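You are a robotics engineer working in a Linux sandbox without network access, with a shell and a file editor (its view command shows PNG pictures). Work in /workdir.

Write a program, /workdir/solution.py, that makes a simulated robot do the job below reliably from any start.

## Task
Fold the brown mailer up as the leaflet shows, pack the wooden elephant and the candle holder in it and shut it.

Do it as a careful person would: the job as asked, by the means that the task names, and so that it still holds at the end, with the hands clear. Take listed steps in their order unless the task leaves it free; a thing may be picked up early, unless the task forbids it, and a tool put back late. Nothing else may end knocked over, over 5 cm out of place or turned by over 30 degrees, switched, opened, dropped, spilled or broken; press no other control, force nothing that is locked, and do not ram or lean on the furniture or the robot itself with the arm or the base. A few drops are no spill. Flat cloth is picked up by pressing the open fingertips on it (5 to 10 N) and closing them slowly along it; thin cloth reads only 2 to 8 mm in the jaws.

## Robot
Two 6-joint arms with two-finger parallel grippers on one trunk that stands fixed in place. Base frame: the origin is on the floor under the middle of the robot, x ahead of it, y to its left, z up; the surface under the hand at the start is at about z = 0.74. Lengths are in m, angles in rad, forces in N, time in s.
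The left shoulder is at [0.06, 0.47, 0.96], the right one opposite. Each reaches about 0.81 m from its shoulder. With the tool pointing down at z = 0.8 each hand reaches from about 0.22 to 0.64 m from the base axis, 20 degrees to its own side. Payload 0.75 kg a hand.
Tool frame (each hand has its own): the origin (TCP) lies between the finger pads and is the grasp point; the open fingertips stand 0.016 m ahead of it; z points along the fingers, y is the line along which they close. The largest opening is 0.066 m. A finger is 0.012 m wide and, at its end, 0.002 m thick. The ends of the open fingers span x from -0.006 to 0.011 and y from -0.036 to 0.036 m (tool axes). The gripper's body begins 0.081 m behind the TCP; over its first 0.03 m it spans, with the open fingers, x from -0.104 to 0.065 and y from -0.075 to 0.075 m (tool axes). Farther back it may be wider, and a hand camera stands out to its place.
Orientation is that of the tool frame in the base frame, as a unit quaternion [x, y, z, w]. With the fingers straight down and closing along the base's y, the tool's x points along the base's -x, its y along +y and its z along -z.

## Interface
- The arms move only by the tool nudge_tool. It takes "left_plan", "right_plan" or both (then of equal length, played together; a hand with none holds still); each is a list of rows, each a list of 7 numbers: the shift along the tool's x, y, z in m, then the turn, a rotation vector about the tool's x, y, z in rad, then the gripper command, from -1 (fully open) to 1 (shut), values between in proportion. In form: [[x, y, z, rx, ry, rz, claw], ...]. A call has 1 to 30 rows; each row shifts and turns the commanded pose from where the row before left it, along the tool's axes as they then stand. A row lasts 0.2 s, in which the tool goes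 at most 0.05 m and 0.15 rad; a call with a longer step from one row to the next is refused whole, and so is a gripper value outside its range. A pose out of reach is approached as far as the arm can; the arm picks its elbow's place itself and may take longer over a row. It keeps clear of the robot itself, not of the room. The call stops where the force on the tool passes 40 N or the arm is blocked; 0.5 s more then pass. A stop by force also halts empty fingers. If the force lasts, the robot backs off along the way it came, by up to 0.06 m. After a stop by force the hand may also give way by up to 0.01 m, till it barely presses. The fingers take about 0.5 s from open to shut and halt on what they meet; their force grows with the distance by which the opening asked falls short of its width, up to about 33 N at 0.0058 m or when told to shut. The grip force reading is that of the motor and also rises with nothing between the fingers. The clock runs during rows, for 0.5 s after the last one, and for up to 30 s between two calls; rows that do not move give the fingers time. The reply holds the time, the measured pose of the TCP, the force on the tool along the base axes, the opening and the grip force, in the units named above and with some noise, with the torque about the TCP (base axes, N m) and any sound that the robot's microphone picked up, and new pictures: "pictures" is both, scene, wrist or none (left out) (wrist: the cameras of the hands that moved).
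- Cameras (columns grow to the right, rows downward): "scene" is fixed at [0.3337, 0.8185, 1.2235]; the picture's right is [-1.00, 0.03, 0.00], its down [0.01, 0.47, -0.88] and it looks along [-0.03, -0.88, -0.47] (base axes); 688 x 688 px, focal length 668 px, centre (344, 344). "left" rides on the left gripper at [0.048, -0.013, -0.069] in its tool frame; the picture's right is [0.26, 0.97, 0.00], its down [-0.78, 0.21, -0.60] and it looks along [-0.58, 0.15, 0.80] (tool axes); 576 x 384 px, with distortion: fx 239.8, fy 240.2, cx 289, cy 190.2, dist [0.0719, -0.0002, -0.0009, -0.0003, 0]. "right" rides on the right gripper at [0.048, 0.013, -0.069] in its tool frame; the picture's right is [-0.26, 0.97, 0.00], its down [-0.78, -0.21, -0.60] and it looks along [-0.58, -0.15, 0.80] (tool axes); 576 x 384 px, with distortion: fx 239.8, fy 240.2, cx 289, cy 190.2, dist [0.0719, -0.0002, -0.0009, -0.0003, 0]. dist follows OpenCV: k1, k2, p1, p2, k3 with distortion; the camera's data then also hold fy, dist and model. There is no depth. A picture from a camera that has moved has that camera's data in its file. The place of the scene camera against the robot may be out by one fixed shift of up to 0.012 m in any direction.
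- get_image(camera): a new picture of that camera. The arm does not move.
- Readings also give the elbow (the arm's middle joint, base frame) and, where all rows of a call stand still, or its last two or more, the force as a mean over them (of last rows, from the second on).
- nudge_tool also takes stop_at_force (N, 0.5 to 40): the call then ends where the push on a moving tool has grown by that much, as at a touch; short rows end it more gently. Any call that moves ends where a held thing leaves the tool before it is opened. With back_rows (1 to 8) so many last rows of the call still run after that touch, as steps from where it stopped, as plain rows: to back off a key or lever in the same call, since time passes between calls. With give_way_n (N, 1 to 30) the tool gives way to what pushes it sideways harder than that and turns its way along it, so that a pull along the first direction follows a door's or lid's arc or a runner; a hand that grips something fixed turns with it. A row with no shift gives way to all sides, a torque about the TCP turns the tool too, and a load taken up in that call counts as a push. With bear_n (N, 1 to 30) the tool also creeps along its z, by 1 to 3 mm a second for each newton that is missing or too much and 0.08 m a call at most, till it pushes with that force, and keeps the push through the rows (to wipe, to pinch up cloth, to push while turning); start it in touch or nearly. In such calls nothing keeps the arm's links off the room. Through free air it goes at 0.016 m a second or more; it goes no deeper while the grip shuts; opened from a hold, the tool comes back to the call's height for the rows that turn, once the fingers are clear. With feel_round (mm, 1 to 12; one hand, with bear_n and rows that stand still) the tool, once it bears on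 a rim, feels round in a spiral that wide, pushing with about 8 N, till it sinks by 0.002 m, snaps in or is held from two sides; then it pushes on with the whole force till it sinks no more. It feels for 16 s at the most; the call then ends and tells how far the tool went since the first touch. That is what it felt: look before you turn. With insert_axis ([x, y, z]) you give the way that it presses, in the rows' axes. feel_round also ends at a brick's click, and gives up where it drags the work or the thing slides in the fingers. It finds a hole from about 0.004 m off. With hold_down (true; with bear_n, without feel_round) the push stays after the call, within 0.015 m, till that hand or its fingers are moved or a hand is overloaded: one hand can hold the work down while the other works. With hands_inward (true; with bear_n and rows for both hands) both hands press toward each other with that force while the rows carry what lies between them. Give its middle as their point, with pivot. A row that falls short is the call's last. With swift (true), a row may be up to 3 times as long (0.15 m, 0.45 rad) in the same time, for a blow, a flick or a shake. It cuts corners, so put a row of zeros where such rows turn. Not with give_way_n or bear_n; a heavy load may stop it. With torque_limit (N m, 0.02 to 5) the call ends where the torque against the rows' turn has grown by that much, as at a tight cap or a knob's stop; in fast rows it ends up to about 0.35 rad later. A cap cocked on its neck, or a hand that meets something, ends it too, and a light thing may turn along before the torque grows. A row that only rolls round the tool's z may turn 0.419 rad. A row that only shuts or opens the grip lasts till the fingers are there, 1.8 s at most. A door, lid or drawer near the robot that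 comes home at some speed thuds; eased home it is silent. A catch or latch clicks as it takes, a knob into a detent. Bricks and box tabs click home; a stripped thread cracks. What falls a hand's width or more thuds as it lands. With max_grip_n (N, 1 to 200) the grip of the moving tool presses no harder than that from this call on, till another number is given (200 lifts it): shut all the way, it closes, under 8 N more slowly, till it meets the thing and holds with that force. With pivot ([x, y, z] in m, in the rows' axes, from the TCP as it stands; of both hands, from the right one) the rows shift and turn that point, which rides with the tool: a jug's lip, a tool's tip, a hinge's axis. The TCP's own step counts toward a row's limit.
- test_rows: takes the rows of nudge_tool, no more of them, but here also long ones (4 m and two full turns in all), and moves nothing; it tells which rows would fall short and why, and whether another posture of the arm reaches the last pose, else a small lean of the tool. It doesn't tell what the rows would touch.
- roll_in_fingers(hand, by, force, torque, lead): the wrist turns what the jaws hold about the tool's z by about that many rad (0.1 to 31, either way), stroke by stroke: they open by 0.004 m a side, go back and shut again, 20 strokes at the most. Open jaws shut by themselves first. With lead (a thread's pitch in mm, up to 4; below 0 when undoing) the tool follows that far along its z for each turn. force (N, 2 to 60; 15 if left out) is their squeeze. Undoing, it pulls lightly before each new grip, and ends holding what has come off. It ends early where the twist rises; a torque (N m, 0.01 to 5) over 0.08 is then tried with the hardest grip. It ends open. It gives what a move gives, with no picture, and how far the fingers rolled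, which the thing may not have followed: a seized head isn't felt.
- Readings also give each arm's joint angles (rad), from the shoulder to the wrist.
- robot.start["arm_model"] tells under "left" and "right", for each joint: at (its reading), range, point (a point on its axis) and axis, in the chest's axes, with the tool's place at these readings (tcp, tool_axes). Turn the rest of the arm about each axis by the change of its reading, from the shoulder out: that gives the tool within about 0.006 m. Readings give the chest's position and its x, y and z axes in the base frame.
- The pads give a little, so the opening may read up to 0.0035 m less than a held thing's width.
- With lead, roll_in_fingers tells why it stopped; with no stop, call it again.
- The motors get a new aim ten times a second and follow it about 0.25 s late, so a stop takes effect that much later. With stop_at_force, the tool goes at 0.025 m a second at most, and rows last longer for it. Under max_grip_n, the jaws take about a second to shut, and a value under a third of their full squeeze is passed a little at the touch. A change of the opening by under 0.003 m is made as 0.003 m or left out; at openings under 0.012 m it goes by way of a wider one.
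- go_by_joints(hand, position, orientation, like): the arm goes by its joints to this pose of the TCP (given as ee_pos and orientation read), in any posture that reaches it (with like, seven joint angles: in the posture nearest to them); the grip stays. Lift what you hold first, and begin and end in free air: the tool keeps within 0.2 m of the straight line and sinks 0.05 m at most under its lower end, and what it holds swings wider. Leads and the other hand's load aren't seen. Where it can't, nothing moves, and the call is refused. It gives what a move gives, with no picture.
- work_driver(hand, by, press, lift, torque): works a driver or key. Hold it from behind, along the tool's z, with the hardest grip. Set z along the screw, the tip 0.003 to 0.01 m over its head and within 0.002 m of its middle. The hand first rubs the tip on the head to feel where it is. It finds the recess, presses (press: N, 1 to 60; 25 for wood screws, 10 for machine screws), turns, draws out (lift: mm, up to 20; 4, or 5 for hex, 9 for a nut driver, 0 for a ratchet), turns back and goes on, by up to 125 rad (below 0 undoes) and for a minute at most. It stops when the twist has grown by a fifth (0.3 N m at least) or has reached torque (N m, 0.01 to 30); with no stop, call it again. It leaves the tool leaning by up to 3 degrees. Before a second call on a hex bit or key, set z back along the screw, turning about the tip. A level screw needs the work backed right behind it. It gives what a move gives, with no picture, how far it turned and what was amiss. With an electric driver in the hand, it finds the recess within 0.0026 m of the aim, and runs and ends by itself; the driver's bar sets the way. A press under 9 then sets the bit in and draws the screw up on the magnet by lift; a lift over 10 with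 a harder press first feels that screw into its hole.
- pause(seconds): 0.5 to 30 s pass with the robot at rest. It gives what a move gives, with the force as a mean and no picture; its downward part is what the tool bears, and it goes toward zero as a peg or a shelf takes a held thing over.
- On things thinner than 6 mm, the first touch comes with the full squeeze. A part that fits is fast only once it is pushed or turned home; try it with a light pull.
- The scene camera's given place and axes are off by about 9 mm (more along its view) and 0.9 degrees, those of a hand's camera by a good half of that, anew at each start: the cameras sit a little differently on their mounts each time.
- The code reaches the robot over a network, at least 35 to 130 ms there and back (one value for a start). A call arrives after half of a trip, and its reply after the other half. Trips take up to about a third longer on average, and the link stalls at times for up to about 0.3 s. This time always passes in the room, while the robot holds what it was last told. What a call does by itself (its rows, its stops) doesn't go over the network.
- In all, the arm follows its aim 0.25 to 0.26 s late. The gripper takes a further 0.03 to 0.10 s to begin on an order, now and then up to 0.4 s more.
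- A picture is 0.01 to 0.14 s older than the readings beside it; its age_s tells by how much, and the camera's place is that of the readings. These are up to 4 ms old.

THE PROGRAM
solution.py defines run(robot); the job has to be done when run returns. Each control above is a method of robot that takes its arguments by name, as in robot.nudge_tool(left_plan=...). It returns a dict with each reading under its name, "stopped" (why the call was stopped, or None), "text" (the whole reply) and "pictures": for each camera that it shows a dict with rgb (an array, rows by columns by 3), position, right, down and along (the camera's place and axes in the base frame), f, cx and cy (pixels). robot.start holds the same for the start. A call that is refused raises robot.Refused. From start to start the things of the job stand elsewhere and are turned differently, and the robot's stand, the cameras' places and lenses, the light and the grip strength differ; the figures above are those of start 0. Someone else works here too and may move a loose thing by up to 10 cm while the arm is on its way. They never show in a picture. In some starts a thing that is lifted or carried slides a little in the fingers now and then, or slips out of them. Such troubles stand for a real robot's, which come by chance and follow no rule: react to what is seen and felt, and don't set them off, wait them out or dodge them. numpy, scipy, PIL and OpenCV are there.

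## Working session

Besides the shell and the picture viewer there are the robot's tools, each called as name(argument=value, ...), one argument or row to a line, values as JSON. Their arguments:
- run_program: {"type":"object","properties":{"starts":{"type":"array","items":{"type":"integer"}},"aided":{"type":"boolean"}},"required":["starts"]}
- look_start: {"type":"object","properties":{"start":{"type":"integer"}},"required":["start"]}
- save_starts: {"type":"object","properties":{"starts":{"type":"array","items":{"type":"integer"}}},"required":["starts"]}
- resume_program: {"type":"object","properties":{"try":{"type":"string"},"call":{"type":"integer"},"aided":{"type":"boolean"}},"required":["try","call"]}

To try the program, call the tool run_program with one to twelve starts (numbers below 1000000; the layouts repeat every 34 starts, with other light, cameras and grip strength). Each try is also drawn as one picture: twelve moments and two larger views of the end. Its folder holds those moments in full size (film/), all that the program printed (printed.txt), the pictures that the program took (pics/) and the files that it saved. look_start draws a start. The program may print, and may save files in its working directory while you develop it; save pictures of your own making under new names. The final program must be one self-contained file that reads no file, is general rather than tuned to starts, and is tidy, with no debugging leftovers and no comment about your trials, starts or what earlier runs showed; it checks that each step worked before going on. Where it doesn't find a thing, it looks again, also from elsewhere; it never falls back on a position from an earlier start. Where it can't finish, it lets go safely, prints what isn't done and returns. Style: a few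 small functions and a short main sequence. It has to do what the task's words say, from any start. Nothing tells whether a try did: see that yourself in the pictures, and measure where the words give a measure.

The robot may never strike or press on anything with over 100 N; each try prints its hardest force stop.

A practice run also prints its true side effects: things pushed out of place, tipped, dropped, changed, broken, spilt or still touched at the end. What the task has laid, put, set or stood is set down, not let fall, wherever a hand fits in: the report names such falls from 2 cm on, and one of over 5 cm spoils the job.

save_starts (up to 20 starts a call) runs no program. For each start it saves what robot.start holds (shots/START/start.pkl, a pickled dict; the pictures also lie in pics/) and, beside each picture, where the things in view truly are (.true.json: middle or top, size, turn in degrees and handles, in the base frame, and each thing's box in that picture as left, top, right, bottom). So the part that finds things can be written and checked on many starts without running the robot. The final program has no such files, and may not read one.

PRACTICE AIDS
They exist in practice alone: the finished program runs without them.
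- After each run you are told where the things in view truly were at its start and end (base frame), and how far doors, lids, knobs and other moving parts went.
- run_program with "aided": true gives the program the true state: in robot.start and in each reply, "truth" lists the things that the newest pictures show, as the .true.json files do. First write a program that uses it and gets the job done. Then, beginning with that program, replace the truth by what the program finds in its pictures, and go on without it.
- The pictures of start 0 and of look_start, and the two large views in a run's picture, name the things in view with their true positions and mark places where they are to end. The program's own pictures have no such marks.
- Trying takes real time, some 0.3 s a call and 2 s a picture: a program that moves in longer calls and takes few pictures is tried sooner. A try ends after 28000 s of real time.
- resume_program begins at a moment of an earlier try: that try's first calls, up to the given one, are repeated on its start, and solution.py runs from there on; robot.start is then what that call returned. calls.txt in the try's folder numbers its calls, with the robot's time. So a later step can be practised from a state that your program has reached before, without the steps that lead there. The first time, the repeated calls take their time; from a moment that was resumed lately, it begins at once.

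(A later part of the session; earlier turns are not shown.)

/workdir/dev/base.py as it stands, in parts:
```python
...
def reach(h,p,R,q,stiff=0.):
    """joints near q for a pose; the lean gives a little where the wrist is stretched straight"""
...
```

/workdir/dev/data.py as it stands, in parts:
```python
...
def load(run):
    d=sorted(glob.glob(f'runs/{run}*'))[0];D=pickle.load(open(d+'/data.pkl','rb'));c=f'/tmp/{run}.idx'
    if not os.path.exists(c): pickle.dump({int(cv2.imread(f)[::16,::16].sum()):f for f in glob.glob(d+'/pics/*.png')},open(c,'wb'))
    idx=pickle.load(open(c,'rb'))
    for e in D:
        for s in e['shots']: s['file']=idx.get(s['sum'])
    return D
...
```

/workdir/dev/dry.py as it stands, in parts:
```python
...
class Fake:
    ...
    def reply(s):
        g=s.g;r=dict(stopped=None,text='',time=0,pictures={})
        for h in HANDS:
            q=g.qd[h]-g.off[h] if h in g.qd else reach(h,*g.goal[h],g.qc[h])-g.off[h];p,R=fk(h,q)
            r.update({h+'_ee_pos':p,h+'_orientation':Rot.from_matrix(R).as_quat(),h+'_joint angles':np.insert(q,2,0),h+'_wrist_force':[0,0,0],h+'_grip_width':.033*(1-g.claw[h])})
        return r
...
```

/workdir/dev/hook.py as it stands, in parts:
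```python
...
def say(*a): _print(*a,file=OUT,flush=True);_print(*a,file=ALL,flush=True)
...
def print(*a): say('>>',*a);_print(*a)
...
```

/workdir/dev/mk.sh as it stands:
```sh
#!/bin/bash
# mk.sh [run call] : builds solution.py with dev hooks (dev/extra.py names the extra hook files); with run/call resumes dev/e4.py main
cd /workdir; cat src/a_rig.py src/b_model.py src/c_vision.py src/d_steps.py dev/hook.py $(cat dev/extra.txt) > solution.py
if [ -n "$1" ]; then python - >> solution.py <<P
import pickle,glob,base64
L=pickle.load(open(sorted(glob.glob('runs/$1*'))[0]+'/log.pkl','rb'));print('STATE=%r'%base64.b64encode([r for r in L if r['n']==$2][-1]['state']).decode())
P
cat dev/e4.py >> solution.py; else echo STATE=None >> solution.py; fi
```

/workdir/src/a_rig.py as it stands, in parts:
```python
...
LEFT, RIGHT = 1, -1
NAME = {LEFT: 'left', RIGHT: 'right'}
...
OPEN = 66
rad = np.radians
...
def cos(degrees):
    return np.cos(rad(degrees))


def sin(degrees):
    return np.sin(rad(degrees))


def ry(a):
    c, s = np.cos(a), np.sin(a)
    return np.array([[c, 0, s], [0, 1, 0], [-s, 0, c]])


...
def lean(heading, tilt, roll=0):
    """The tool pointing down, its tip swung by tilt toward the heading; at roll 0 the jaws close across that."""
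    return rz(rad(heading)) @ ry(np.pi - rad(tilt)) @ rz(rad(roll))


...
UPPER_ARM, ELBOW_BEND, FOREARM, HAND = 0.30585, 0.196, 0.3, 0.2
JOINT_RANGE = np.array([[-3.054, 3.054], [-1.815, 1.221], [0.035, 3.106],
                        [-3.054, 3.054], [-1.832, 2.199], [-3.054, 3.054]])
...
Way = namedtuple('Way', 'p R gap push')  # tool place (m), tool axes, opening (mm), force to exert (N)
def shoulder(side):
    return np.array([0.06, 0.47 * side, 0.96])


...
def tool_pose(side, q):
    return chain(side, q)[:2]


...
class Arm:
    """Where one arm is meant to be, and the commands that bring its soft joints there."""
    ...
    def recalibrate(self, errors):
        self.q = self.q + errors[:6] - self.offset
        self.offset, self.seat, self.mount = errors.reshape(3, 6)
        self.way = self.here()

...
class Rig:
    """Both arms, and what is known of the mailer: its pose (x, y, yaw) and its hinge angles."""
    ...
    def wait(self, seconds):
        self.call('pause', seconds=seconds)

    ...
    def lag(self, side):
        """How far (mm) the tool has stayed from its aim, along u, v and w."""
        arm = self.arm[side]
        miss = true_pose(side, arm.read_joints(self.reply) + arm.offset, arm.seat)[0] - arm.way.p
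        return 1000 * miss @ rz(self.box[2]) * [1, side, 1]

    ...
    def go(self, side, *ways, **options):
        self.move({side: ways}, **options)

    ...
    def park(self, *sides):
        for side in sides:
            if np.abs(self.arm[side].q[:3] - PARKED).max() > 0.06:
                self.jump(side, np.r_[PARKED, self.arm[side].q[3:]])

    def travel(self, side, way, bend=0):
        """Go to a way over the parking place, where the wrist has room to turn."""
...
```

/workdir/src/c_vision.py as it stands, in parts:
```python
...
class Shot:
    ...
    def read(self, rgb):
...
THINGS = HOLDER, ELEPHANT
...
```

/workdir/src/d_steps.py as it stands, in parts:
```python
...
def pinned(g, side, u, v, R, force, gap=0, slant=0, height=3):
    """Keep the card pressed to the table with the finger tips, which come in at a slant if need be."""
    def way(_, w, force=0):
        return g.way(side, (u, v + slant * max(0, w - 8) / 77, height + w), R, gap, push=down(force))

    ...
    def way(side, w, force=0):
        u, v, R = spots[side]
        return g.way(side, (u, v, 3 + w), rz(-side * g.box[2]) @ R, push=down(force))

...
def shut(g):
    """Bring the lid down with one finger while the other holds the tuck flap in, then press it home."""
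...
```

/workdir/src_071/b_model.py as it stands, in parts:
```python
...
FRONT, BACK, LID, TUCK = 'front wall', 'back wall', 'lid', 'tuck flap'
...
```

```bash
cd /workdir; cat dev/tr.py; cat dev/e4.py; grep -n '^31[4-7]\b' runs/077_start24/calls.txt | cut -c1-400; python - <<'P'
import pickle,numpy as np
np.set_printoptions(precision=3,suppress=True,linewidth=200)
for s,ns in ((24,(315,316,343,344)),(21,(313,314,341,342)),(26,(312,313,340,341)),(22,(313,314))):
    L=pickle.load(open(f'runs/077_start{s}/log.pkl','rb'))
    for r in L:
        if r['n'] in ns: print(s,r['n'],r['time'],np.array(r['reply']['left_joint angles']),np.array(r['reply']['left_ee_pos']),r['reply']['left_wrist_force'],r['reply']['right_wrist_force'])
P
```

```text
import sys,glob,pickle,numpy as np
L=pickle.load(open(glob.glob(f'/workdir/runs/{sys.argv[1]}')[0]+'/log.pkl','rb'))
for r in L:
    if int(sys.argv[2])<=r['n']<=int(sys.argv[3]):
        T={t['name'].replace('brown mailer ',''):t for t in r['reply'].get('truth',[])};t=T.get('brown mailer');R=r['reply']
        print(r['n'],r['tag'],t and ((np.array(t['centre'])*1000).round(),t['yaw']+90,t.get('tilt')),[(k,round(T[k]['now'])) for k in('back wall','lid','tuck flap','left lid wing') if k in T],'L',np.round(R['left_ee_pos'],3),'R',np.round(R['right_ee_pos'],3))
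def main(g):
    fold_ears(g);fold_sides(g)
314:314 490.0 s nudge_tool
315:315 492.4 s nudge_tool
316:316 494.0 s nudge_tool
317:317 496.0 s nudge_tool
24 315 490.0 [ 0.595  0.428  0.     2.243 -1.682 -0.759  2.639] [0.287 0.151 0.805] [6.2, -4.1, -5.9] [-1.2, -1.7, 18.4]
24 316 492.4 [ 0.78   0.583  0.     2.304 -0.979 -0.838  1.855] [0.261 0.098 0.779] [2.6, -4.7, -1.0] [-2.9, -3.5, 0.4]
24 343 538.5 [ 0.658  0.222  0.     2.433 -1.477 -0.637  2.283] [0.264 0.163 0.838] [1.1, 0.7, 3.1] [-0.4, -1.6, 21.0]
24 344 540.6 [ 0.855  0.597  0.     2.241 -0.942 -0.789  1.887] [0.255 0.071 0.779] [-3.6, 5.8, 5.6] [0.9, -2.7, 20.8]
21 313 497.5 [ 0.611  0.421  0.     2.262 -1.696 -0.717  2.63 ] [0.281 0.156 0.798] [4.5, -4.1, -6.7] [-1.9, -2.4, 19.5]
21 314 499.8 [ 0.768  0.574  0.     2.356 -1.002 -0.829  1.822] [0.249 0.116 0.771] [2.1, -4.5, -1.2] [-3.0, -3.5, 0.6]
21 341 547.0 [ 0.681  0.225  0.     2.435 -1.506 -0.595  2.299] [0.26  0.165 0.83 ] [0.9, -0.5, 3.9] [-5.4, -6.9, 19.2]
21 342 549.2 [ 0.874  0.602  0.     2.241 -0.962 -0.756  1.894] [0.247 0.072 0.771] [-3.2, 5.1, 4.6] [-4.4, -6.3, 19.7]
26 312 499.7 [ 0.569  0.421  0.     2.248 -1.614 -0.763  2.581] [0.301 0.152 0.811] [5.8, -3.4, -6.9] [3.2, 3.8, 18.2]
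26 313 502.1 [ 0.763  0.578  0.     2.311 -0.909 -0.838  1.799] [0.276 0.102 0.782] [1.6, -4.7, -0.9] [-2.6, -1.5, 1.6]
26 340 549.8 [ 0.635  0.216  0.     2.433 -1.421 -0.639  2.236] [0.276 0.164 0.843] [1.3, -0.9, 3.2] [2.3, 2.1, 19.4]
26 341 552.0 [ 0.834  0.585  0.     2.251 -0.871 -0.789  1.826] [0.272 0.075 0.784] [-4.1, 6.0, 4.9] [1.9, 2.4, 19.7]
22 313 485.8 [ 0.602  0.428  0.     2.246 -1.646 -0.737  2.588] [0.291 0.149 0.804] [3.6, -5.4, -8.2] [-1.8, -1.4, 20.0]
22 314 488.4 [ 0.85   0.599  0.     2.232 -0.935 -0.77   1.854] [0.261 0.071 0.778] [-3.0, 5.9, 3.8] [-1.1, 0.3, 19.3]
```

```bash
cd /workdir; grep -l 'raise_front.*stopped' runs/0[6-7]*/out.txt; grep -h 'stopped in' runs/07[1-6]*/out.txt | grep -v 'left the tool' | cut -c1-150; grep 'look q' runs/077_start24/out.txt | sed -n 1,14p; cat dev/lags.py; python dev/lags.py 077 raise_front
```

```text
runs/077_start21/out.txt
runs/077_start24/out.txt
runs/077_start26/out.txt
#201 pinned:763 |r e[ 0 -2  0] F[1 3 1] w0 stopped in row 7 (right hand): the force on the tool passed its limit at 40 N (the readings are from after 
>> raise the back wall: stopped in row 7 (right hand): the force on the tool passed its limit at 40 N (the readings are from after the stop); the comm
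#178 pinned:763 |r e[-2 -1  2] F[1 1 0] w0 stopped in row 7 (right hand): the force on the tool passed its limit at 40 N (the readings are from after 
>> raise the back wall: stopped in row 7 (right hand): the force on the tool passed its limit at 40 N (the readings are from after the stop); the comm
#210 pinned:765 |r e[  2   1 -80] F[ 0 -1  3] w66 stopped in row 2 (right hand): the force on the tool passed its limit at 41 N (the readings are from
>> crease the back wall: stopped in row 2 (right hand): the force on the tool passed its limit at 41 N (the readings are from after the stop); the com
#112 pick:1066 |l e[ -2 -10  13] F[-4  4  0] w0 stopped in row 2 (left hand): the force on the tool passed its limit at 40 N (the readings are from af
>> set the wooden elephant aside: stopped in row 2 (left hand): the force on the tool passed its limit at 40 N (the readings are from after the stop);
#325 pinned:763 |r e[-2  1  6] F[-1  0  3] w66 stopped in row 8 (right hand): the force on the tool passed its limit at 40 N (the readings are from af
>> crease the back wall: stopped in row 8 (right hand): the force on the tool passed its limit at 40 N (the readings are from after the stop); the com
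#152 pinned:763 |r e[-1 -1  1] F[-3 -4  0] w0 stopped in row 7 (right hand): the force on the tool passed its limit at 40 N (the readings are from aft
>> raise the back wall: stopped in row 7 (right hand): the force on the tool passed its limit at 40 N (the readings are from after the stop); the comm
#170 pinned:763 |r e[-1 -2  1] F[-2 -4  0] w0 stopped in row 7 (right hand): the force on the tool passed its limit at 40 N (the readings are from aft
>> raise the back wall: stopped in row 7 (right hand): the force on the tool passed its limit at 40 N (the readings are from after the stop); the comm
#185 prise:869 |l e[-1  3  1] F[-3  2  1] w66 |r e[-3  6  5] F[4 4 3] w0 stopped in row 24 (left hand): the force on the tool passed its limit at 40 N
>> lift a wing: stopped in row 24 (left hand): the force on the tool passed its limit at 40 N (the readings are from after the stop); the commanded po
#623 pick:1065 |l e[ 5  0 13] F[-4 -1  5] w65 stopped in row 5 (left hand): the force on the tool passed its limit at 48 N (the readings are from afte
>> pack the wooden elephant: stopped in row 5 (left hand): the force on the tool passed its limit at 48 N (the readings are from after the stop); the 
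#93 look q98 269 -17 -28  
#125 look q98 269 -17 -28  
#154 look q98 255 2 -3  
#178 look q99 255 1 -4   lw=23
#204 look q96 255 0 -4   B=47
#228 look q98 312 1 -1  
#254 look q98 313 2 -1   B=89 lbe=-25 rbe=-26
#278 look q97 373 0 0  
#302 look q95 373 0 0   lfe=23
#335 look q96 372 -1 1   F=12 lfe=29
#361 look q97 373 -2 0   F=53
#374 look q97 385 0 0   F=90
#390 look q97 385 0 0   B=77 rbe=101
#406 look q98 386 1 0   rfe=86
# lags.py run [site] : spread of the lag and force at each call site
import sys,glob,re,collections,numpy as np
S=collections.defaultdict(list)
for f in glob.glob(f'/workdir/runs/{sys.argv[1]}*/all.txt'):
    for l in open(f):
        for m in re.finditer(r'\|([lr]) e\[([^\]]*)\] F\[([^\]]*)\]',l):
            S[l.split()[1]+m[1]].append([*map(int,m[2].split()),*map(int,m[3].split())])
for k,v in sorted(S.items(),key=lambda kv:int(kv[0].split(':')[1][:-1])):
    if len(sys.argv)<3 or re.search(sys.argv[2],k):
        v=np.array(v);print(k,len(v),'lag',np.percentile(np.linalg.norm(v[:,:3],axis=1),[50,90,100]).round(),'z',v[:,2].min(),v[:,2].max(),'F',np.percentile(np.linalg.norm(v[:,3:],axis=1),[0,50,90,100]).round())
raise_front:1007l 11 lag [1. 2. 3.] z -1 2 F [2. 3. 4. 4.]
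raise_front:1009l 8 lag [3. 4. 4.] z 1 3 F [6. 8. 8. 8.]
raise_front:1010l 8 lag [2. 2. 3.] z 0 2 F [4. 5. 6. 6.]
raise_front:1011l 8 lag [6. 8. 9.] z -5 -2 F [6. 8. 9. 9.]
raise_front:1013l 8 lag [1. 2. 2.] z -2 0 F [ 9. 10. 11. 12.]
raise_front:1014l 11 lag [ 3. 26. 42.] z -3 1 F [5. 8. 9. 9.]
raise_front:1015l 8 lag [ 9. 11. 12.] z -8 -3 F [10. 12. 13. 13.]
raise_front:1017l 8 lag [2. 3. 4.] z -4 -1 F [ 8. 10. 11. 11.]
```

```bash
cd /workdir; cat dev/dry2.py
```

```text
# kinematic dry run over layouts: reach, joint limits, platform, hands
import sys,os,pickle,json,glob,numpy as np
from scipy.spatial import cKDTree
os.chdir('/workdir');exec(''.join(open(f'src/{f}.py').read() for f in('a_rig','b_model','c_vision','d_steps')))
_c=open('dev/check.py').read();fk=lambda h,q,full=False:chain(h,q);SIDE={1:1,-1:-1};unit=lambda v:v/np.linalg.norm(v);exec(_c[:_c.index('def paneldist')])
class Fake:
    Refused=KeyboardInterrupt
    def __init__(s,n): s.start=pickle.load(open(f'shots/{n}/start.pkl','rb'))
def call(g,tool,**kw):
    g.n+=1;r=dict(stopped=None,text='',pictures={})
    for s,a in g.arm.items():
        p,R=tool_pose(s,a.q);r.update({a.name+'_ee_pos':p,a.name+'_orientation':Rotation.from_matrix(R).as_quat(),a.name+'_joint angles':np.insert(a.q,2,0),a.name+'_grip_width':max(a.gap,g.held)/1000})
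    g.reply=r;return ''
Rig.call=call
worst={}
def check(g,s,q,gap,other):
    f=sys._getframe(1);names=[]
    while f: names.append((f.f_code.co_name,f.f_lineno));f=f.f_back
    tag=[n for n in names if n[0] not in('aims','move','go','braced','jump','park','travel','grip','<lambda>')][0]
    W=handpts(s,q,1-gap/33)
    def note(k,d,lim):
        if d<lim and d<worst.get((tag,NAME[s][0]+k),(99,))[0]: worst[tag,NAME[s][0]+k]=(round(d),g.layout)
    [note(f'.limit{j+1}'+'-+'[int(q[j]>JOINT_RANGE[j].mean())],np.degrees(min(q[j]-JOINT_RANGE[j,0],JOINT_RANGE[j,1]-q[j])),12) for j in range(6)];note('.elbow',np.degrees(q[2]-ELBOW_BEND),20)
    for k,P in W.items(): note('.'+k+'/plat',np.hypot(np.maximum(P[:,0]-175,0),np.maximum(P[:,2]-830,0)).min(),12)
    if other is not None: note('.hands',cKDTree(np.vstack(list(W.values()))).query(np.vstack(list(handpts(-s,other.q,1-other.gap/33).values())),distance_upper_bound=30)[0].min(),20)
_aims=Arm.aims;_jump=Rig.jump
def aims(a,way,count):
    r=_aims(a,way,count);check(G,a.side,a.q,way.gap,G.arm[-a.side] if FULL else None);return r
def jump(g,s,q,splits=3):
    q0=g.arm[s].q;_jump(g,s,q)
    for t in(.5,.75,1): check(g,s,q0+(q-q0)*t,g.arm[s].gap,g.arm[-s] if FULL else None)
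Arm.aims=aims;Rig.jump=jump;shoot=lambda g,side=0:None
fit_expected=lambda g,box,fold,w:(g.fold.update(w),1)[1];fit_edges=lambda *a:1;scan_table=lambda *a:G.box;shift_to_fit=lambda *a:G.box
_search,_ensure,_look=search,ensure,look
def ensure(g,what,done,action,w=None):
    def act():
        g.held=46 if 'aside' in what else 2
        if 'draw' in what or 'slide' in what: g.slides+=1
        try: action()
        except Blocked as e:
            import traceback;print('layout',g.layout,what,e,[f'{f.name}:{f.lineno}' for f in traceback.extract_tb(e.__traceback__)][1:4]);g.park(1,-1)
        if 'aside' in what: g.things[what[8:-6]]=(np.array([.31,.45*np.sign(g.things[what[8:-6]][0][1])]),g.things[what[8:-6]][1])
        if 'pack' in what: g.packed.add(what[9:])
        g.clicks+=2;g.held=2
        if g.left==0: raise StopIteration
        if 'slide' not in what and 'draw' not in what:
            g.left-=1;g.steps+=1
            if g.steps==g.when:
                a,r=g.rng.uniform(0,6.28),g.rng.uniform(.04,.1);g.box=g.box+[r*np.cos(a),r*np.sin(a),g.rng.uniform(-.45,.45)];g.layout=(g.layout,what,*(g.box*[1000,1000,57.3]).round().astype(int).tolist());g.left=1
    _ensure(g,what,done,act,w)
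def search(g,t):
    g.held=46;return g.things[t.name]
sight=lambda s,t:G.things[t.name];is_packed=lambda g,t:t.name in g.packed
MODE=sys.argv[1]
for n in map(int,sys.argv[2:]):
    FULL=MODE=='full';L=n%34 if MODE!='shove' else 0;T={t['name']:t for f in glob.glob(f'shots/{L}/pics/*.true.json') for t in json.load(open(f))['things']}
    G=g=Rig(Fake(L));g.n=g.steps=g.slides=0;g.layout=n;g.held=0;g.packed=set();m=T['brown mailer'];g.box=np.array([*m['centre'][:2],rad(m['yaw']+90)]);g.things={t.name:(np.array(T[t.name]['centre'][:2]),T[t.name]['yaw']) for t in THINGS}
    g.rng=np.random.default_rng(n);g.when=2+n%20 if MODE=='shove' else -1;g.left=99
    try:
        if FULL: survey(g)
        else: g.park(1,-1)
        if MODE=='start': clear_table(g);place(g,.255);print(g.slides,end=' ');continue
        for st in clear_table,raise_front_and_back,fold_ears,fold_sides,pack_things,close_lid: st(g)
        print('calls',g.n)
        if FULL:
            g.fold.update({LID:54,TUCK:57});shut(g);g.fold.update({LID:75,TUCK:95});shut(g);sight=lambda *a:None
            with suppress(Unfinished): _search(g,HOLDER)
    except StopIteration: pass
    except Unfinished as e: print('UNFINISHED',g.layout,e)
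for k,v in worst.items(): print(*k[0],k[1],v)
```

```bash
cd /workdir; diff <(sed -n '/^def raise_front(/,/^# ---/p' src_071/d_steps.py) <(sed -n '/^def raise_front(/,/^# ---/p' src/d_steps.py); diff src_071/a_rig.py src/a_rig.py; ls runs/074_start13; for r in 074 071; do python dev/lags.py $r raise_front; done; grep -h 'raise_front.*w30\|raise_front.*w29' runs/07[14]*/all.txt | cut -c1-120
```

```text
10a11,13
>     if g.fold[FRONT] < 12:
>         ensure_fold(g, 'lift an ear', lambda: prise_ear(g), 12, {part(LEFT, FRONT_EAR): 22})
>     place(g, 0.378)
243c243,244
<             if np.any(np.abs(q - self.offset - JOINT_RANGE.mean(1)) > np.ptp(JOINT_RANGE, axis=1) / 2 - 0.02):
---
>             beyond = q - np.clip(q, *(JOINT_RANGE + [0.025, -0.025]).T + self.offset)
>             if np.any(np.abs(beyond) > [0, 0, 0, 0, 0, 0.15]):  # the tool may do with a little less roll
245c246
<             command = self.command(q, old.push + t * (way.push - old.push))
---
>             command = self.command(q - beyond, old.push + t * (way.push - old.push))
all.txt
calls.txt
data.pkl
film
film.png
log.pkl
out.txt
pics
printed.txt
solution.py
raise_front:1001l 12 lag [1. 2. 2.] z -1 2 F [2. 4. 5. 5.]
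raise_front:1003l 12 lag [3. 4. 4.] z 0 3 F [6. 8. 8. 9.]
raise_front:1004l 12 lag [2. 2. 3.] z -1 2 F [3. 5. 7. 8.]
raise_front:1005l 7 lag [7. 7. 7.] z -4 -3 F [7. 8. 8. 9.]
raise_front:1007l 7 lag [1. 3. 4.] z -3 0 F [ 8. 10. 12. 12.]
raise_front:1008l 7 lag [3. 4. 5.] z -2 0 F [ 7.  8. 14. 18.]
raise_front:1009l 7 lag [ 9.  9. 10.] z -6 -3 F [11. 11. 12. 12.]
raise_front:1011l 7 lag [3. 3. 4.] z -3 1 F [ 9. 10. 12. 13.]
raise_front:932l 9 lag [1. 2. 2.] z -1 1 F [3. 4. 4. 5.]
raise_front:934l 9 lag [2. 3. 3.] z 0 3 F [7. 8. 9. 9.]
raise_front:935l 9 lag [1. 2. 2.] z 0 2 F [3. 4. 6. 6.]
raise_front:936l 9 lag [8. 8. 9.] z -5 -3 F [6. 8. 8. 8.]
raise_front:938l 9 lag [1. 2. 3.] z -2 0 F [ 9. 10. 11. 12.]
raise_front:939l 9 lag [3. 4. 4.] z -1 -1 F [ 8.  9. 11. 11.]
raise_front:940l 9 lag [ 9. 10. 11.] z -6 -3 F [ 9. 11. 13. 13.]
raise_front:942l 9 lag [1. 3. 4.] z -2 0 F [ 8. 10. 11. 12.]
#303 raise_front:938 |l e[2 0 0] F[ 5 -4 -7] w30  || F=13 lfe=29
#344 raise_front:938 |l e[ 0  0 -2] F[ 6 -5 -8] w30  || F=13 lfe=26
#321 raise_front:938 |l e[ 1 -1  0] F[ 5 -5 -7] w29  || F=13 lfe=26
#305 raise_front:938 |l e[-1  0 -1] F[ 5 -4 -7] w30  || F=13 lfe=30
#283 raise_front:938 |l e[-1 -1  0] F[ 5 -4 -6] w30  || F=13 lfe=25
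#313 raise_front:938 |l e[ 0  0 -2] F[ 5 -5 -8] w30  || F=14 lfe=29
#326 raise_front:938 |l e[ 0 -1  0] F[ 5 -5 -7] w30  || F=13 lfe=25
#277 raise_front:938 |l e[-1  0  0] F[ 4 -4 -7] w30  || F=13 lfe=26
#326 raise_front:938 |l e[-2 -2  0] F[ 6 -6 -8] w30  || F=13 lfe=27
#336 raise_front:1007 |l e[-1 -1  0] F[ 5 -6 -6] w30  || F=15 lfe=26
#315 raise_front:1007 |l e[ 0  1 -2] F[ 6 -5 -7] w30  || F=13 lfe=31
#313 raise_front:1007 |l e[0 0 0] F[ 4 -4 -6] w30  || F=14 lfe=27
#337 raise_front:1007 |l e[ 0 -1 -1] F[ 7 -6 -7] w30  || F=15 lfe=27
#315 raise_front:1007 |l e[1 0 0] F[ 6 -5 -6] w30  || F=12 lfe=26
#337 raise_front:1007 |l e[ 0 -1 -1] F[ 7 -6 -7] w30  || F=14 lfe=29
#342 raise_front:1007 |l e[ 2  0 -3] F[ 6 -6 -7] w30  || F=14 lfe=28
```

```bash
cd /workdir; cat > dev/e4.py <<'P'
def main(g):
    def by_ear(a, v, w, gap=44):
        Q = ry(rad(a))
        return g.way(LEFT, [-59, 0, 1.5] + Q @ [-38, v, w], Q @ lean(-90, 47, -90) @ ry(rad(-0.3 * a)), gap, 1)

    def under(a, v=78, lift=0):
        R = lean(*(np.interp(a, [10, 60], x) for x in ((-90, -63), (57, 60), (-90, -71))))
        return g.way(LEFT, (-59 - 46 * cos(a) - 6 * sin(a), v, 1 + 46 * sin(a) + lift), R, OPEN, 1)
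    with pinned(g, RIGHT, -18, 16, lean(-99, 11, 82), 17, slant=20):
        g.travel(LEFT, by_ear(0, 170, 70), -1)
        g.go(LEFT, by_ear(0, 165, 12), by_ear(0, 155, 1), by_ear(0, 125, 1), by_ear(0, 110, 5))
        g.go(LEFT, *[by_ear(0, 101, 9, gap) for gap in (44, 36, 28, 20, 12, 4, 0)], hold=3)
        g.go(LEFT, *[by_ear(a, 101, 9, 0) for a in range(4, 41, 4)])
        g.wait(2)
        g.go(LEFT, *[by_ear(a, 101, 9, 0) for a in (35, 28, 22)], by_ear(20, 103, 6, 20), by_ear(20, 150, 35, 30))
        g.go(LEFT, under(0, 165, 20), under(0,150,2),hold=0)
        for v in range(144,77,-6):
            g.go(LEFT, under(0,v,2),hold=0);say(v,g.lag(LEFT).round(1),g.reply['left_wrist_force'])
        for v in 100,130,150: g.go(LEFT, under(0,v,2))
        g.go(LEFT,by_ear(20, 150, 35, 30))
        try: g.go(LEFT, under(0, 165, 20), *[under(0, v, 2) for v in (150, 105, 90, 78)],pictures='both')
        finally: say(g.reply['text'])
P
dev/mk.sh 077_start24 302
```

```text
(no output)
```

resume_program(
  try="077_start24",
  call=302,
  aided=true,
)

```text
start 24: the program ran to its end; ended at 513 s after 33 calls; force stops 0; side effects: gift box left front ear is still touched; picture: runs/078_start24/film.png
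truly, at the start (base frame, m): brown mailer middle [0.272, -0.015, 0.741], turned -118.0 degrees; wooden elephant middle [0.354, 0.262, 0.748], turned -31.0 degrees; brown mailer inside top [0.276, -0.017, 0.743], turned -118.0 degrees; candle holder middle [0.3, -0.294, 0.75], turned -110.0 degrees; brown mailer left inner wall middle [0.361, 0.155, 0.741], turned to 0.0 degrees (shut 90.0, open 0.0); brown mailer left wall top middle [0.346, 0.125, 0.741], turned to 0.0 degrees (shut 90.0, open 0.0); brown mailer left outer wall middle [0.33, 0.095, 0.741], turned to -0.0 degrees (shut 90.0, open 0.0); brown mailer left back ear middle [0.404, 0.047, 0.741], turned to 0.0 degrees (shut 90.0, open 0.0); brown mailer left front ear middle [0.248, 0.129, 0.741], turned to -0.0 degrees (shut 90.0, open 0.0); brown mailer left lid wing middle [0.479, -0.005, 0.741], turned to 0.0 degrees (shut 90.0, open 0.0); brown mailer back wall middle [0.352, -0.056, 0.741], turned to -0.0 degrees (shut 90.0, open 0.0); brown mailer front wall middle [0.193, 0.027, 0.741], turned to 0.0 degrees (shut 90.0, open 0.0); brown mailer right back ear middle [0.297, -0.158, 0.741], turned to 0.0 degrees (shut 90.0, open 0.0); brown mailer right outer wall middle [0.215, -0.125, 0.741], turned to -0.0 degrees (shut 90.0, open 0.0); brown mailer right wall top middle [0.199, -0.155, 0.741], turned to 0.0 degrees (shut 90.0, open 0.0); brown mailer lid middle [0.43, -0.097, 0.741], turned to -0.0 degrees (shut 90.0, open 0.0)
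truly, at the end (base frame, m): brown mailer middle [0.376, 0.003, 0.742], turned -90.0 degrees; wooden elephant middle [0.314, 0.455, 0.748], turned -32.0 degrees; brown mailer inside top [0.38, 0.003, 0.743], turned -90.0 degrees; candle holder middle [0.315, -0.446, 0.75], turned -110.0 degrees; brown mailer left front ear middle [0.291, 0.115, 0.762], turned to 30.4 degrees (shut 90.0, open 0.0); brown mailer front wall middle [0.288, 0.003, 0.749], turned to 13.5 degrees (shut 90.0, open 0.0); brown mailer left outer wall middle [0.375, 0.127, 0.742], turned to 0.0 degrees (shut 90.0, open 0.0); brown mailer left wall top middle [0.375, 0.161, 0.742], turned to -0.1 degrees (shut 90.0, open 0.0); brown mailer left inner wall middle [0.375, 0.194, 0.742], turned to 0.0 degrees (shut 90.0, open 0.0); brown mailer left back ear middle [0.447, 0.118, 0.77], turned to -24.0 degrees (shut 90.0, open 0.0); brown mailer back wall middle [0.438, 0.004, 0.772], turned to 84.9 degrees (shut 90.0, open 0.0); brown mailer left lid wing middle [0.436, 0.107, 0.861], turned to 23.1 degrees (shut 90.0, open 0.0); brown mailer right front ear middle [0.29, -0.114, 0.749], turned to 0.6 degrees (shut 90.0, open 0.0); brown mailer lid middle [0.446, 0.004, 0.859], turned to 0.2 degrees (shut 90.0, open 0.0); brown mailer right outer wall middle [0.377, -0.121, 0.742], turned to 0.0 degrees (shut 90.0, open 0.0); brown mailer tuck flap middle [0.453, 0.004, 0.943], turned to 0.1 degrees (shut 90.0, open 0.0)
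truly, parts that move: brown mailer left inner wall turns from 90 (shut) to 0 (open) degrees: 0 at the start, 0 to 0.1 on the way, 0 at the end; brown mailer left wall top turns from 90 (shut) to 0 (open) degrees: 0 at the start, -0.1 to 0.2 on the way, -0.1 at the end; brown mailer left outer wall turns from 90 (shut) to 0 (open) degrees: -0 at the start, -0 to -0 on the way, 0 at the end; brown mailer left back ear turns from 90 (shut) to 0 (open) degrees: 0 at the start, -51.9 to 0 on the way, -24 at the end; brown mailer left front ear turns from 90 (shut) to 0 (open) degrees: -0 at the start, -0 to 51.7 on the way, 30.4 at the end; brown mailer left lid wing turns from 90 (shut) to 0 (open) degrees: 0 at the start, 0 to 51.3 on the way, 23.1 at the end; brown mailer back wall turns from 90 (shut) to 0 (open) degrees: -0 at the start, -0 to 155.2 on the way, 84.9 at the end; brown mailer front wall turns from 90 (shut) to 0 (open) degrees: 0 at the start, 0 to 30.3 on the way, 13.5 at the end
```

```bash
cd /workdir; cat runs/078_start24/out.txt | cut -c1-220; grep 'main' runs/078_start24/all.txt | cut -c1-160 | tail -8; sed -n 1,60p dev/check.py
```

```text
144 [-1.4  1.  -0.4] [-3.1, 4.7, 5.5]
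138 [-2.1  1.1 -0.9] [-3.7, 5.5, 4.7]
132 [-1.7  1.5 -0.5] [-2.9, 4.2, 5.1]
126 [-1.8  0.8 -0.6] [-3.5, 4.1, 4.8]
120 [-1.4  0.6 -0.3] [-4.6, 4.5, 5.6]
114 [-0.9  1.2 -1. ] [-3.6, 4.9, 5.2]
108 [-2.1  1.7 -1.1] [-4.2, 4.8, 4.9]
102 [-1.6  1.2 -1. ] [-3.3, 5.6, 4.4]
96 [-1.8  1.4 -1.1] [-3.4, 4.9, 4.7]
90 [-0.2  3.3 -1.1] [-4.6, 13.8, 12.6]
84 [ 0.1  3.8 -1.3] [-4.4, 10.0, 7.1]
78 [ 0.2  3.8 -1.2] [-4.6, 10.7, 9.3]
time: 509.1
left_ee_pos: [0.2571, 0.0741, 0.779]
left_orientation: [0.01, 0.879, -0.476, -0.016]
left_wrist_force: [-3.3, 5.9, 4.0]
left_ft_torque: [-0.22, 0.03, -0.11]
left_grip_width: 0.066
left_gripper_force: 0.3
left_joint angles: [0.841, 0.597, 0.0, 2.243, -0.962, -0.796, 1.888]
left_elbow: [0.205, 0.3078, 1.1752]
right_ee_pos: [0.3543, -0.0106, 0.7597]
right_orientation: [0.994, 0.026, -0.009, -0.106]
right_wrist_force: [-0.8, -0.8, 18.0]
right_ft_torque: [0.03, -0.13, -0.01]
right_grip_width: 0.0
right_gripper_force: 25.7
right_joint angles: [0.949, 0.831, 0.0, 1.314, 0.192, 0.845, -2.363]
right_elbow: [0.212, -0.257, 1.1179]
left joints allow a turn about the tool's z of: [2.793, -1.047]
chest position: [-0.0003, -0.0001, 0.96]
chest axes: [[1.0, 0.0, 0.0002], [0.0, 1.0, 0.0], [-0.0002, 0.0, 1.0]]
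real time 576 sim [512.7]
#326 main:1471 |l e[ 0  3 -1] F[-5 14 13] w66  || 
#327 main:1471 |l e[ 0  4 -1] F[-4 10  7] w66  || 
#328 main:1471 |l e[ 0  4 -1] F[-5 11  9] w66  || lfe=29
#329 main:1472 |l e[ 0 -1 -1] F[ 4 -5 -8] w66  || lfe=24
#330 main:1472 |l e[ 0 -1 -1] F[ 4 -5 -8] w66  || 
#331 main:1472 |l e[ 0 -2 -1] F[ 5 -5 -9] w66  || 
#332 main:1473 |l e[-2  1 -2] F[-2  1 -7] w30  || 
#333 main:1474 |l e[-1  2  0] F[-3  6  4] w66  || lfe=31
from scipy.spatial import cKDTree
def boxpts(x0,x1,y0,y1,z0,z1,d=7):
    a=[np.linspace(l,h,max(2,int((h-l)/d)+1)) for l,h in((x0,x1),(y0,y1),(z0,z1))];P=np.stack(np.meshgrid(*a,indexing='ij'),-1).reshape(-1,3)
    return P[(np.isclose(P,[x0,y0,z0])|np.isclose(P,[x1,y1,z1])).any(1)]
def fingerpts():
    S=np.array([(16,-4,9,0,2),(-34,-21,15,4,22),(-54,-28,29,6,27),(-81,-22,30,8,27)]);P=[]
    for z in np.r_[np.arange(16,-30,-3),np.arange(-30,-82,-5)]:
        x0,x1,y0,y1=[np.interp(-z,-S[:,0],S[:,i]) for i in(1,2,3,4)];P.append(boxpts(x0,x1,y0,y1,z,z,4))
    P=np.unique(np.vstack(P),axis=0);return P
FING=fingerpts()
PARTS={'rail':boxpts(-22,30,-77,77,-108,-81),'bigcam':boxpts(-115,-62,-22,22,-150,-100),'neck':boxpts(-62,-30,-10,10,-140,-115),'wrist':boxpts(-40,20,-30,30,-200,-108)}
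def handpts(h,q,claw,f=None):
    p,R,pts,ax=fk(h,q,True);o=33*(1-claw)/2;s=-SIDE[h]
    L=dict(PARTS,cam=boxpts(40,68,13*s-14,13*s+14,-95,-66));F=np.vstack([FING+[0,o,0],(FING+[0,o,0])*[1,-1,1]])
    L['tip']=F[F[:,2]>4];L['finger']=F[F[:,2]<=4]
    W={k:p*1000+v@R.T for k,v in L.items()}
    e,w=pts[2]*1000,pts[4]*1000;d=unit(w-e);a=unit(np.cross(d,UP));b=np.cross(d,a)
    W['arm']=np.array([e+(w-e)*t+30*(a*np.cos(c)+b*np.sin(c)) for t in np.linspace(0,1.05,25) for c in np.arange(0,6.2,.6)])
    return W
def paneldist(P,poly):
    poly=np.array(poly,float);a=poly;b=np.roll(poly,-1,0);d=b-a;r=P[:,None,:2]-a
    t=np.clip((r*d).sum(2)/((d*d).sum(1)+1e-9),0,1);e=np.linalg.norm(r-t[...,None]*d,axis=2).min(1)
    cr=((a[:,1]>P[:,1:2])!=(b[:,1]>P[:,1:2]))&(P[:,0:1]<a[:,0]+d[:,0]*(P[:,1:2]-a[:,1])/(d[:,1]+1e-9));e[cr.sum(1)%2==1]=0
    return np.hypot(e,np.maximum(abs(P[:,2])-1.5,0))
def draw(W,T,box,tag):
    ims=[]
    for M in(np.array([[0,-1,0],[-1,0,0]]),np.array([[0,-1,0],[0,0,-1]]),np.array([[1,0,0],[0,0,-1]])):
        im=np.full((330,400,3),255,np.uint8);o=np.array([200,165 if M[1,0] else 300]);px=lambda P:(P@M.T*.75+o).astype(np.int32)
        for h,c in(('left',(0,0,200)),('right',(200,0,0))):
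            P=px((np.vstack(list(W[h].values()))-[box[0]*1000,box[1]*1000,740])@rz(box[2]));P=P[(P>=0).all(1)&(P<[400,330]).all(1)];im[P[:,1],P[:,0]]=c
        for k,(R,t) in T.items(): cv2.polylines(im,[px(np.c_[PANELS[k][3],np.zeros(len(PANELS[k][3]))]@R.T+t)],True,(0,110,0),1)
        x=175-box[0]*1000;cv2.polylines(im,[px(np.array([(x-200,300,90),(x,300,90),(x,-300,90),(x,-300,50),(x-200,-300,50)]))],False,(90,90,90))
        ims.append(im)
    im=np.hstack(ims);cv2.putText(im,tag,(3,14),0,.5,(0,0,0));return im
prev={};shots=[];want=sys.argv[1:];last={}
for n,(tag,paths,box,fold) in enumerate(f.frames):
    m=max(map(len,paths.values()));worst={}
    key=tag.split()[0] if tag else ''
    for i in sorted(set([*range(0,m,2),m-1])):
        fo=fold[min(len(fold)-1,int(round((i+1)/m*len(fold)-1)))] if isinstance(fold,list) else {k:prev.get(k,0)+(fold[k]-prev.get(k,0))*(i+1)/m for k in fold}
        T=placed(fo);W={h:handpts(h,*paths[h][min(i,len(paths[h])-1)]) for h in HANDS}
        def note(k,d,lim):
            if d<lim and d<worst.get(k,(99,))[0]: worst[k]=(d,i)
        for h in HANDS:
            q=paths[h][min(i,len(paths[h])-1)][0];note(f'{h[0]}.limit',np.degrees(margin(q)),6);note(f'{h[0]}.elbow',np.degrees(q[2]-BEND),22)
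            w=paths[h][min(i,len(paths[h])-1)]
            if len(w)>2 and np.any(w[2]):
                for part,P in handpts(h,q+jac(h,q)[:3].T@w[2]/GAIN,w[1]).items(): note(f'{h[0]}.{part}/cmdplat',np.hypot(np.maximum(P[:,0]-175,0),np.maximum(P[:,2]-830,0)).min(),10)
            for part,P in W[h].items():
                if part!='tip': note(f'{h[0]}.{part}/table',P[:,2].min()-740,2 if part=='finger' else 10)
                note(f'{h[0]}.{part}/platform',np.hypot(np.maximum(P[:,0]-175,0),np.maximum(P[:,2]-830,0)).min(),10)
                note(f'{h[0]}.{part}/leaflet',(560+np.maximum(P[:,2]-740,0)*.4-P[:,0])[P[:,2]<960].min(initial=99),0)
                if part=='tip': continue
                B=(P-[box[0]*1000,box[1]*1000,740])@rz(box[2])
                if np.abs(B).max(1).min()>300: continue
                for k,(R,t) in T.items():
                    L=(B-t)@R;L=L[abs(L[:,2])<12]
                    if len(L): note(f'{h[0]}.{part}/{k}',paneldist(L,PANELS[k][3]).min(),1.5 if part=='finger' else 8)
        note('hands',cKDTree(np.vstack(list(W['left'].values()))).query(np.vstack(list(W['right'].values())),distance_upper_bound=30)[0].min(),20)
    prev=fo
```

```bash
cd /workdir; cat > dev/reach.py <<'P'
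# reach.py run : replays the whole job kinematically with each start's calibration; prints the least elbow bend / joint margins per site
import sys,os,pickle,glob,numpy as np
os.chdir('/workdir');exec(''.join(open(f'src/{f}.py').read() for f in('a_rig','b_model','c_vision','d_steps')))
class Fake:
    Refused=KeyboardInterrupt
    def __init__(s,n): s.start=pickle.load(open(f'shots/{n}/start.pkl','rb'))
def call(g,tool,**kw):
    r=dict(stopped=None,text='',pictures={})
    for s,a in g.arm.items():
        p,R=tool_pose(s,a.q-a.offset);r.update({a.name+'_ee_pos':p,a.name+'_orientation':Rotation.from_matrix(R).as_quat(),a.name+'_joint angles':np.insert(a.q-a.offset,2,0),a.name+'_grip_width':max(a.gap,g.held)/1000})
    g.reply=r;return ''
Rig.call=call
worst={}
def site():
    f=sys._getframe(2)
    while f.f_code.co_name in('aims','move','go','braced','jump','park','travel','grip','<lambda>','follow','posture','postures','<listcomp>','note','shoot_from','lower'): f=f.f_back
    return f.f_code.co_name,f.f_lineno
def note(k,d,lim):
    if d<lim:
        t=site()
        if d<worst.get((t,k),(999,))[0]: worst[t,k]=(round(d,1),G.label)
_postures=postures
def postures(side,p,R):
    note(NAME[side][0]+'.reach',1000*(UPPER_ARM+FOREARM-np.linalg.norm(p-R[:,2]*HAND-shoulder(side))),25);return _postures(side,p,R)
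_command=Arm.command
def command(a,q,push):
    for j in range(6): note(f'{a.name[0]}.J{j+1}'+'-+'[int(q[j]>JOINT_RANGE[j].mean())],np.degrees(min(q[j]-a.offset[j]-JOINT_RANGE[j,0],JOINT_RANGE[j,1]-q[j]+a.offset[j])),6)
    return _command(a,q,push)
Arm.command=command
shoot=lambda g,side=0:None
def fit_expected(g,box,fold,w):
    g.fold.update({k:v+g.rng.normal()*SPREAD*3 for k,v in w.items()});g.box=g.box+g.rng.normal(size=3)*[.002,.002,.01]*SPREAD;return 1
_ensure=ensure
def ensure(g,what,done,action,w=None):
    def act():
        g.held=46 if 'aside' in what else 2
        try: action()
        except Blocked as e:
            import traceback;print(g.label,what,e,[f'{f.name}:{f.lineno}' for f in traceback.extract_tb(e.__traceback__)][1:4]);g.park(1,-1)
        if 'pack' in what: g.packed.add(what[9:])
        g.clicks+=2;g.held=2
    _ensure(g,what,done,act,w)
def search(g,t):
    g.held=46;return g.things[t.name]
sight=lambda s,t:G.things[t.name];is_packed=lambda g,t:t.name in g.packed
SPREAD=float(sys.argv[1])
for d in sorted(x for a in sys.argv[2:] for x in glob.glob(f'runs/{a}*')):
    st=pickle.loads(next(r for r in pickle.load(open(d+'/log.pkl','rb')) if 'state' in r)['state'])
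    G=g=Rig(Fake(0));g.label=d[5:];g.held=0;g.packed=set();g.rng=np.random.default_rng(len(worst));g.box=np.array([.255,0,0])
    for s,a in g.arm.items(): a.recalibrate(np.r_[st['arm'][s]['offset'],st['arm'][s]['seat'],st['arm'][s]['mount']])
    g.things={t.name:(np.array([.31,.45*np.sign(t.berth)]),g.rng.uniform(-180,180)) for t in THINGS}
    try:
        g.park(1,-1)
        for stage in raise_front_and_back,fold_ears,fold_sides,pack_things,close_lid: stage(g)
    except Unfinished as e: print('UNFINISHED',g.label,e)
for k,v in sorted(worst.items(),key=lambda kv:kv[0][0][1]): print(*k[0],k[1],*v)
P
cat src/a_rig.py src/b_model.py src/c_vision.py src/d_steps.py > /tmp/all.py; time python dev/reach.py 0 071 074 077
```

```text
command 27 l.J6+ 1.4 071_start14
shut 1271 l.reach 5.0 071_start9
shut 1272 l.reach 11.5 071_start9
real	0m39.162s
user	0m38.851s
sys	0m0.281s
```

```bash
cd /workdir; cat > /tmp/t.py <<'P'
import sys;sys.argv=['',0]
src=open('/workdir/dev/reach.py').read();exec(src[:src.index('SPREAD=float')]);SPREAD=0
np.set_printoptions(precision=3,suppress=True,linewidth=200)
import traceback
for run in '077_start19','077_start20','077_start26','074_start13':
  L=[r for r in pickle.load(open(f'runs/{run}/log.pkl','rb')) if 'state' in r]
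  r=[r for r in L if pickle.loads(r['state'])['holder']==0 and pickle.loads(r['state'])['fold']['left lid wing']>80][0]
  d=pickle.loads(r['state']);G=g=Rig(Fake(0));g.label=run;g.held=0
  for s,a in d.pop('arm').items(): g.arm[s].__dict__.update(a,way=Way(*a['way']))
  g.__dict__.update(d);worst.clear();print(run,r['n'],g.box,g.fold[LID],g.fold[TUCK],g.arm[1].seat)
  try: shut(g)
  except Blocked: print([f'{f.name}:{f.lineno}' for f in traceback.extract_tb(sys.exc_info()[2])])
  print(worst)
P
python /tmp/t.py
```

```text
077_start19 796 [ 0.377 -0.001 -0.009] -0.4177696143694034 60.34584647793216 [-0.001  0.001 -0.    -0.001 -0.005  0.   ]
['<module>:11', 'shut:1271', 'travel:366', 'posture:212', 'posture:152', 'postures:24', 'postures:119']
{(('shut', 1271), 'l.reach'): (np.float64(-0.6), '077_start19')}
077_start20 786 [ 0.375  0.001 -0.005] 1.071901508135602 60.907412597331266 [-0.001  0.002 -0.001 -0.003 -0.012  0.   ]
{(('shut', 1271), 'l.reach'): (np.float64(7.1), '077_start20'), (('shut', 1272), 'l.reach'): (np.float64(13.6), '077_start20')}
077_start26 820 [ 0.377  0.001 -0.017] 0.8873749613956367 60.37099838969026 [-0.    -0.001 -0.001  0.001 -0.004  0.   ]
{(('shut', 1271), 'l.reach'): (np.float64(5.0), '077_start26'), (('shut', 1272), 'l.reach'): (np.float64(11.7), '077_start26')}
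074_start13 752 [ 0.376 -0.006 -0.01 ] 1.0546077114324204 61.325196590115524 [ 0.002 -0.     0.001 -0.004  0.008  0.   ]
{(('shut', 1271), 'l.reach'): (np.float64(5.0), '074_start13'), (('shut', 1272), 'l.reach'): (np.float64(11.3), '074_start13')}
```

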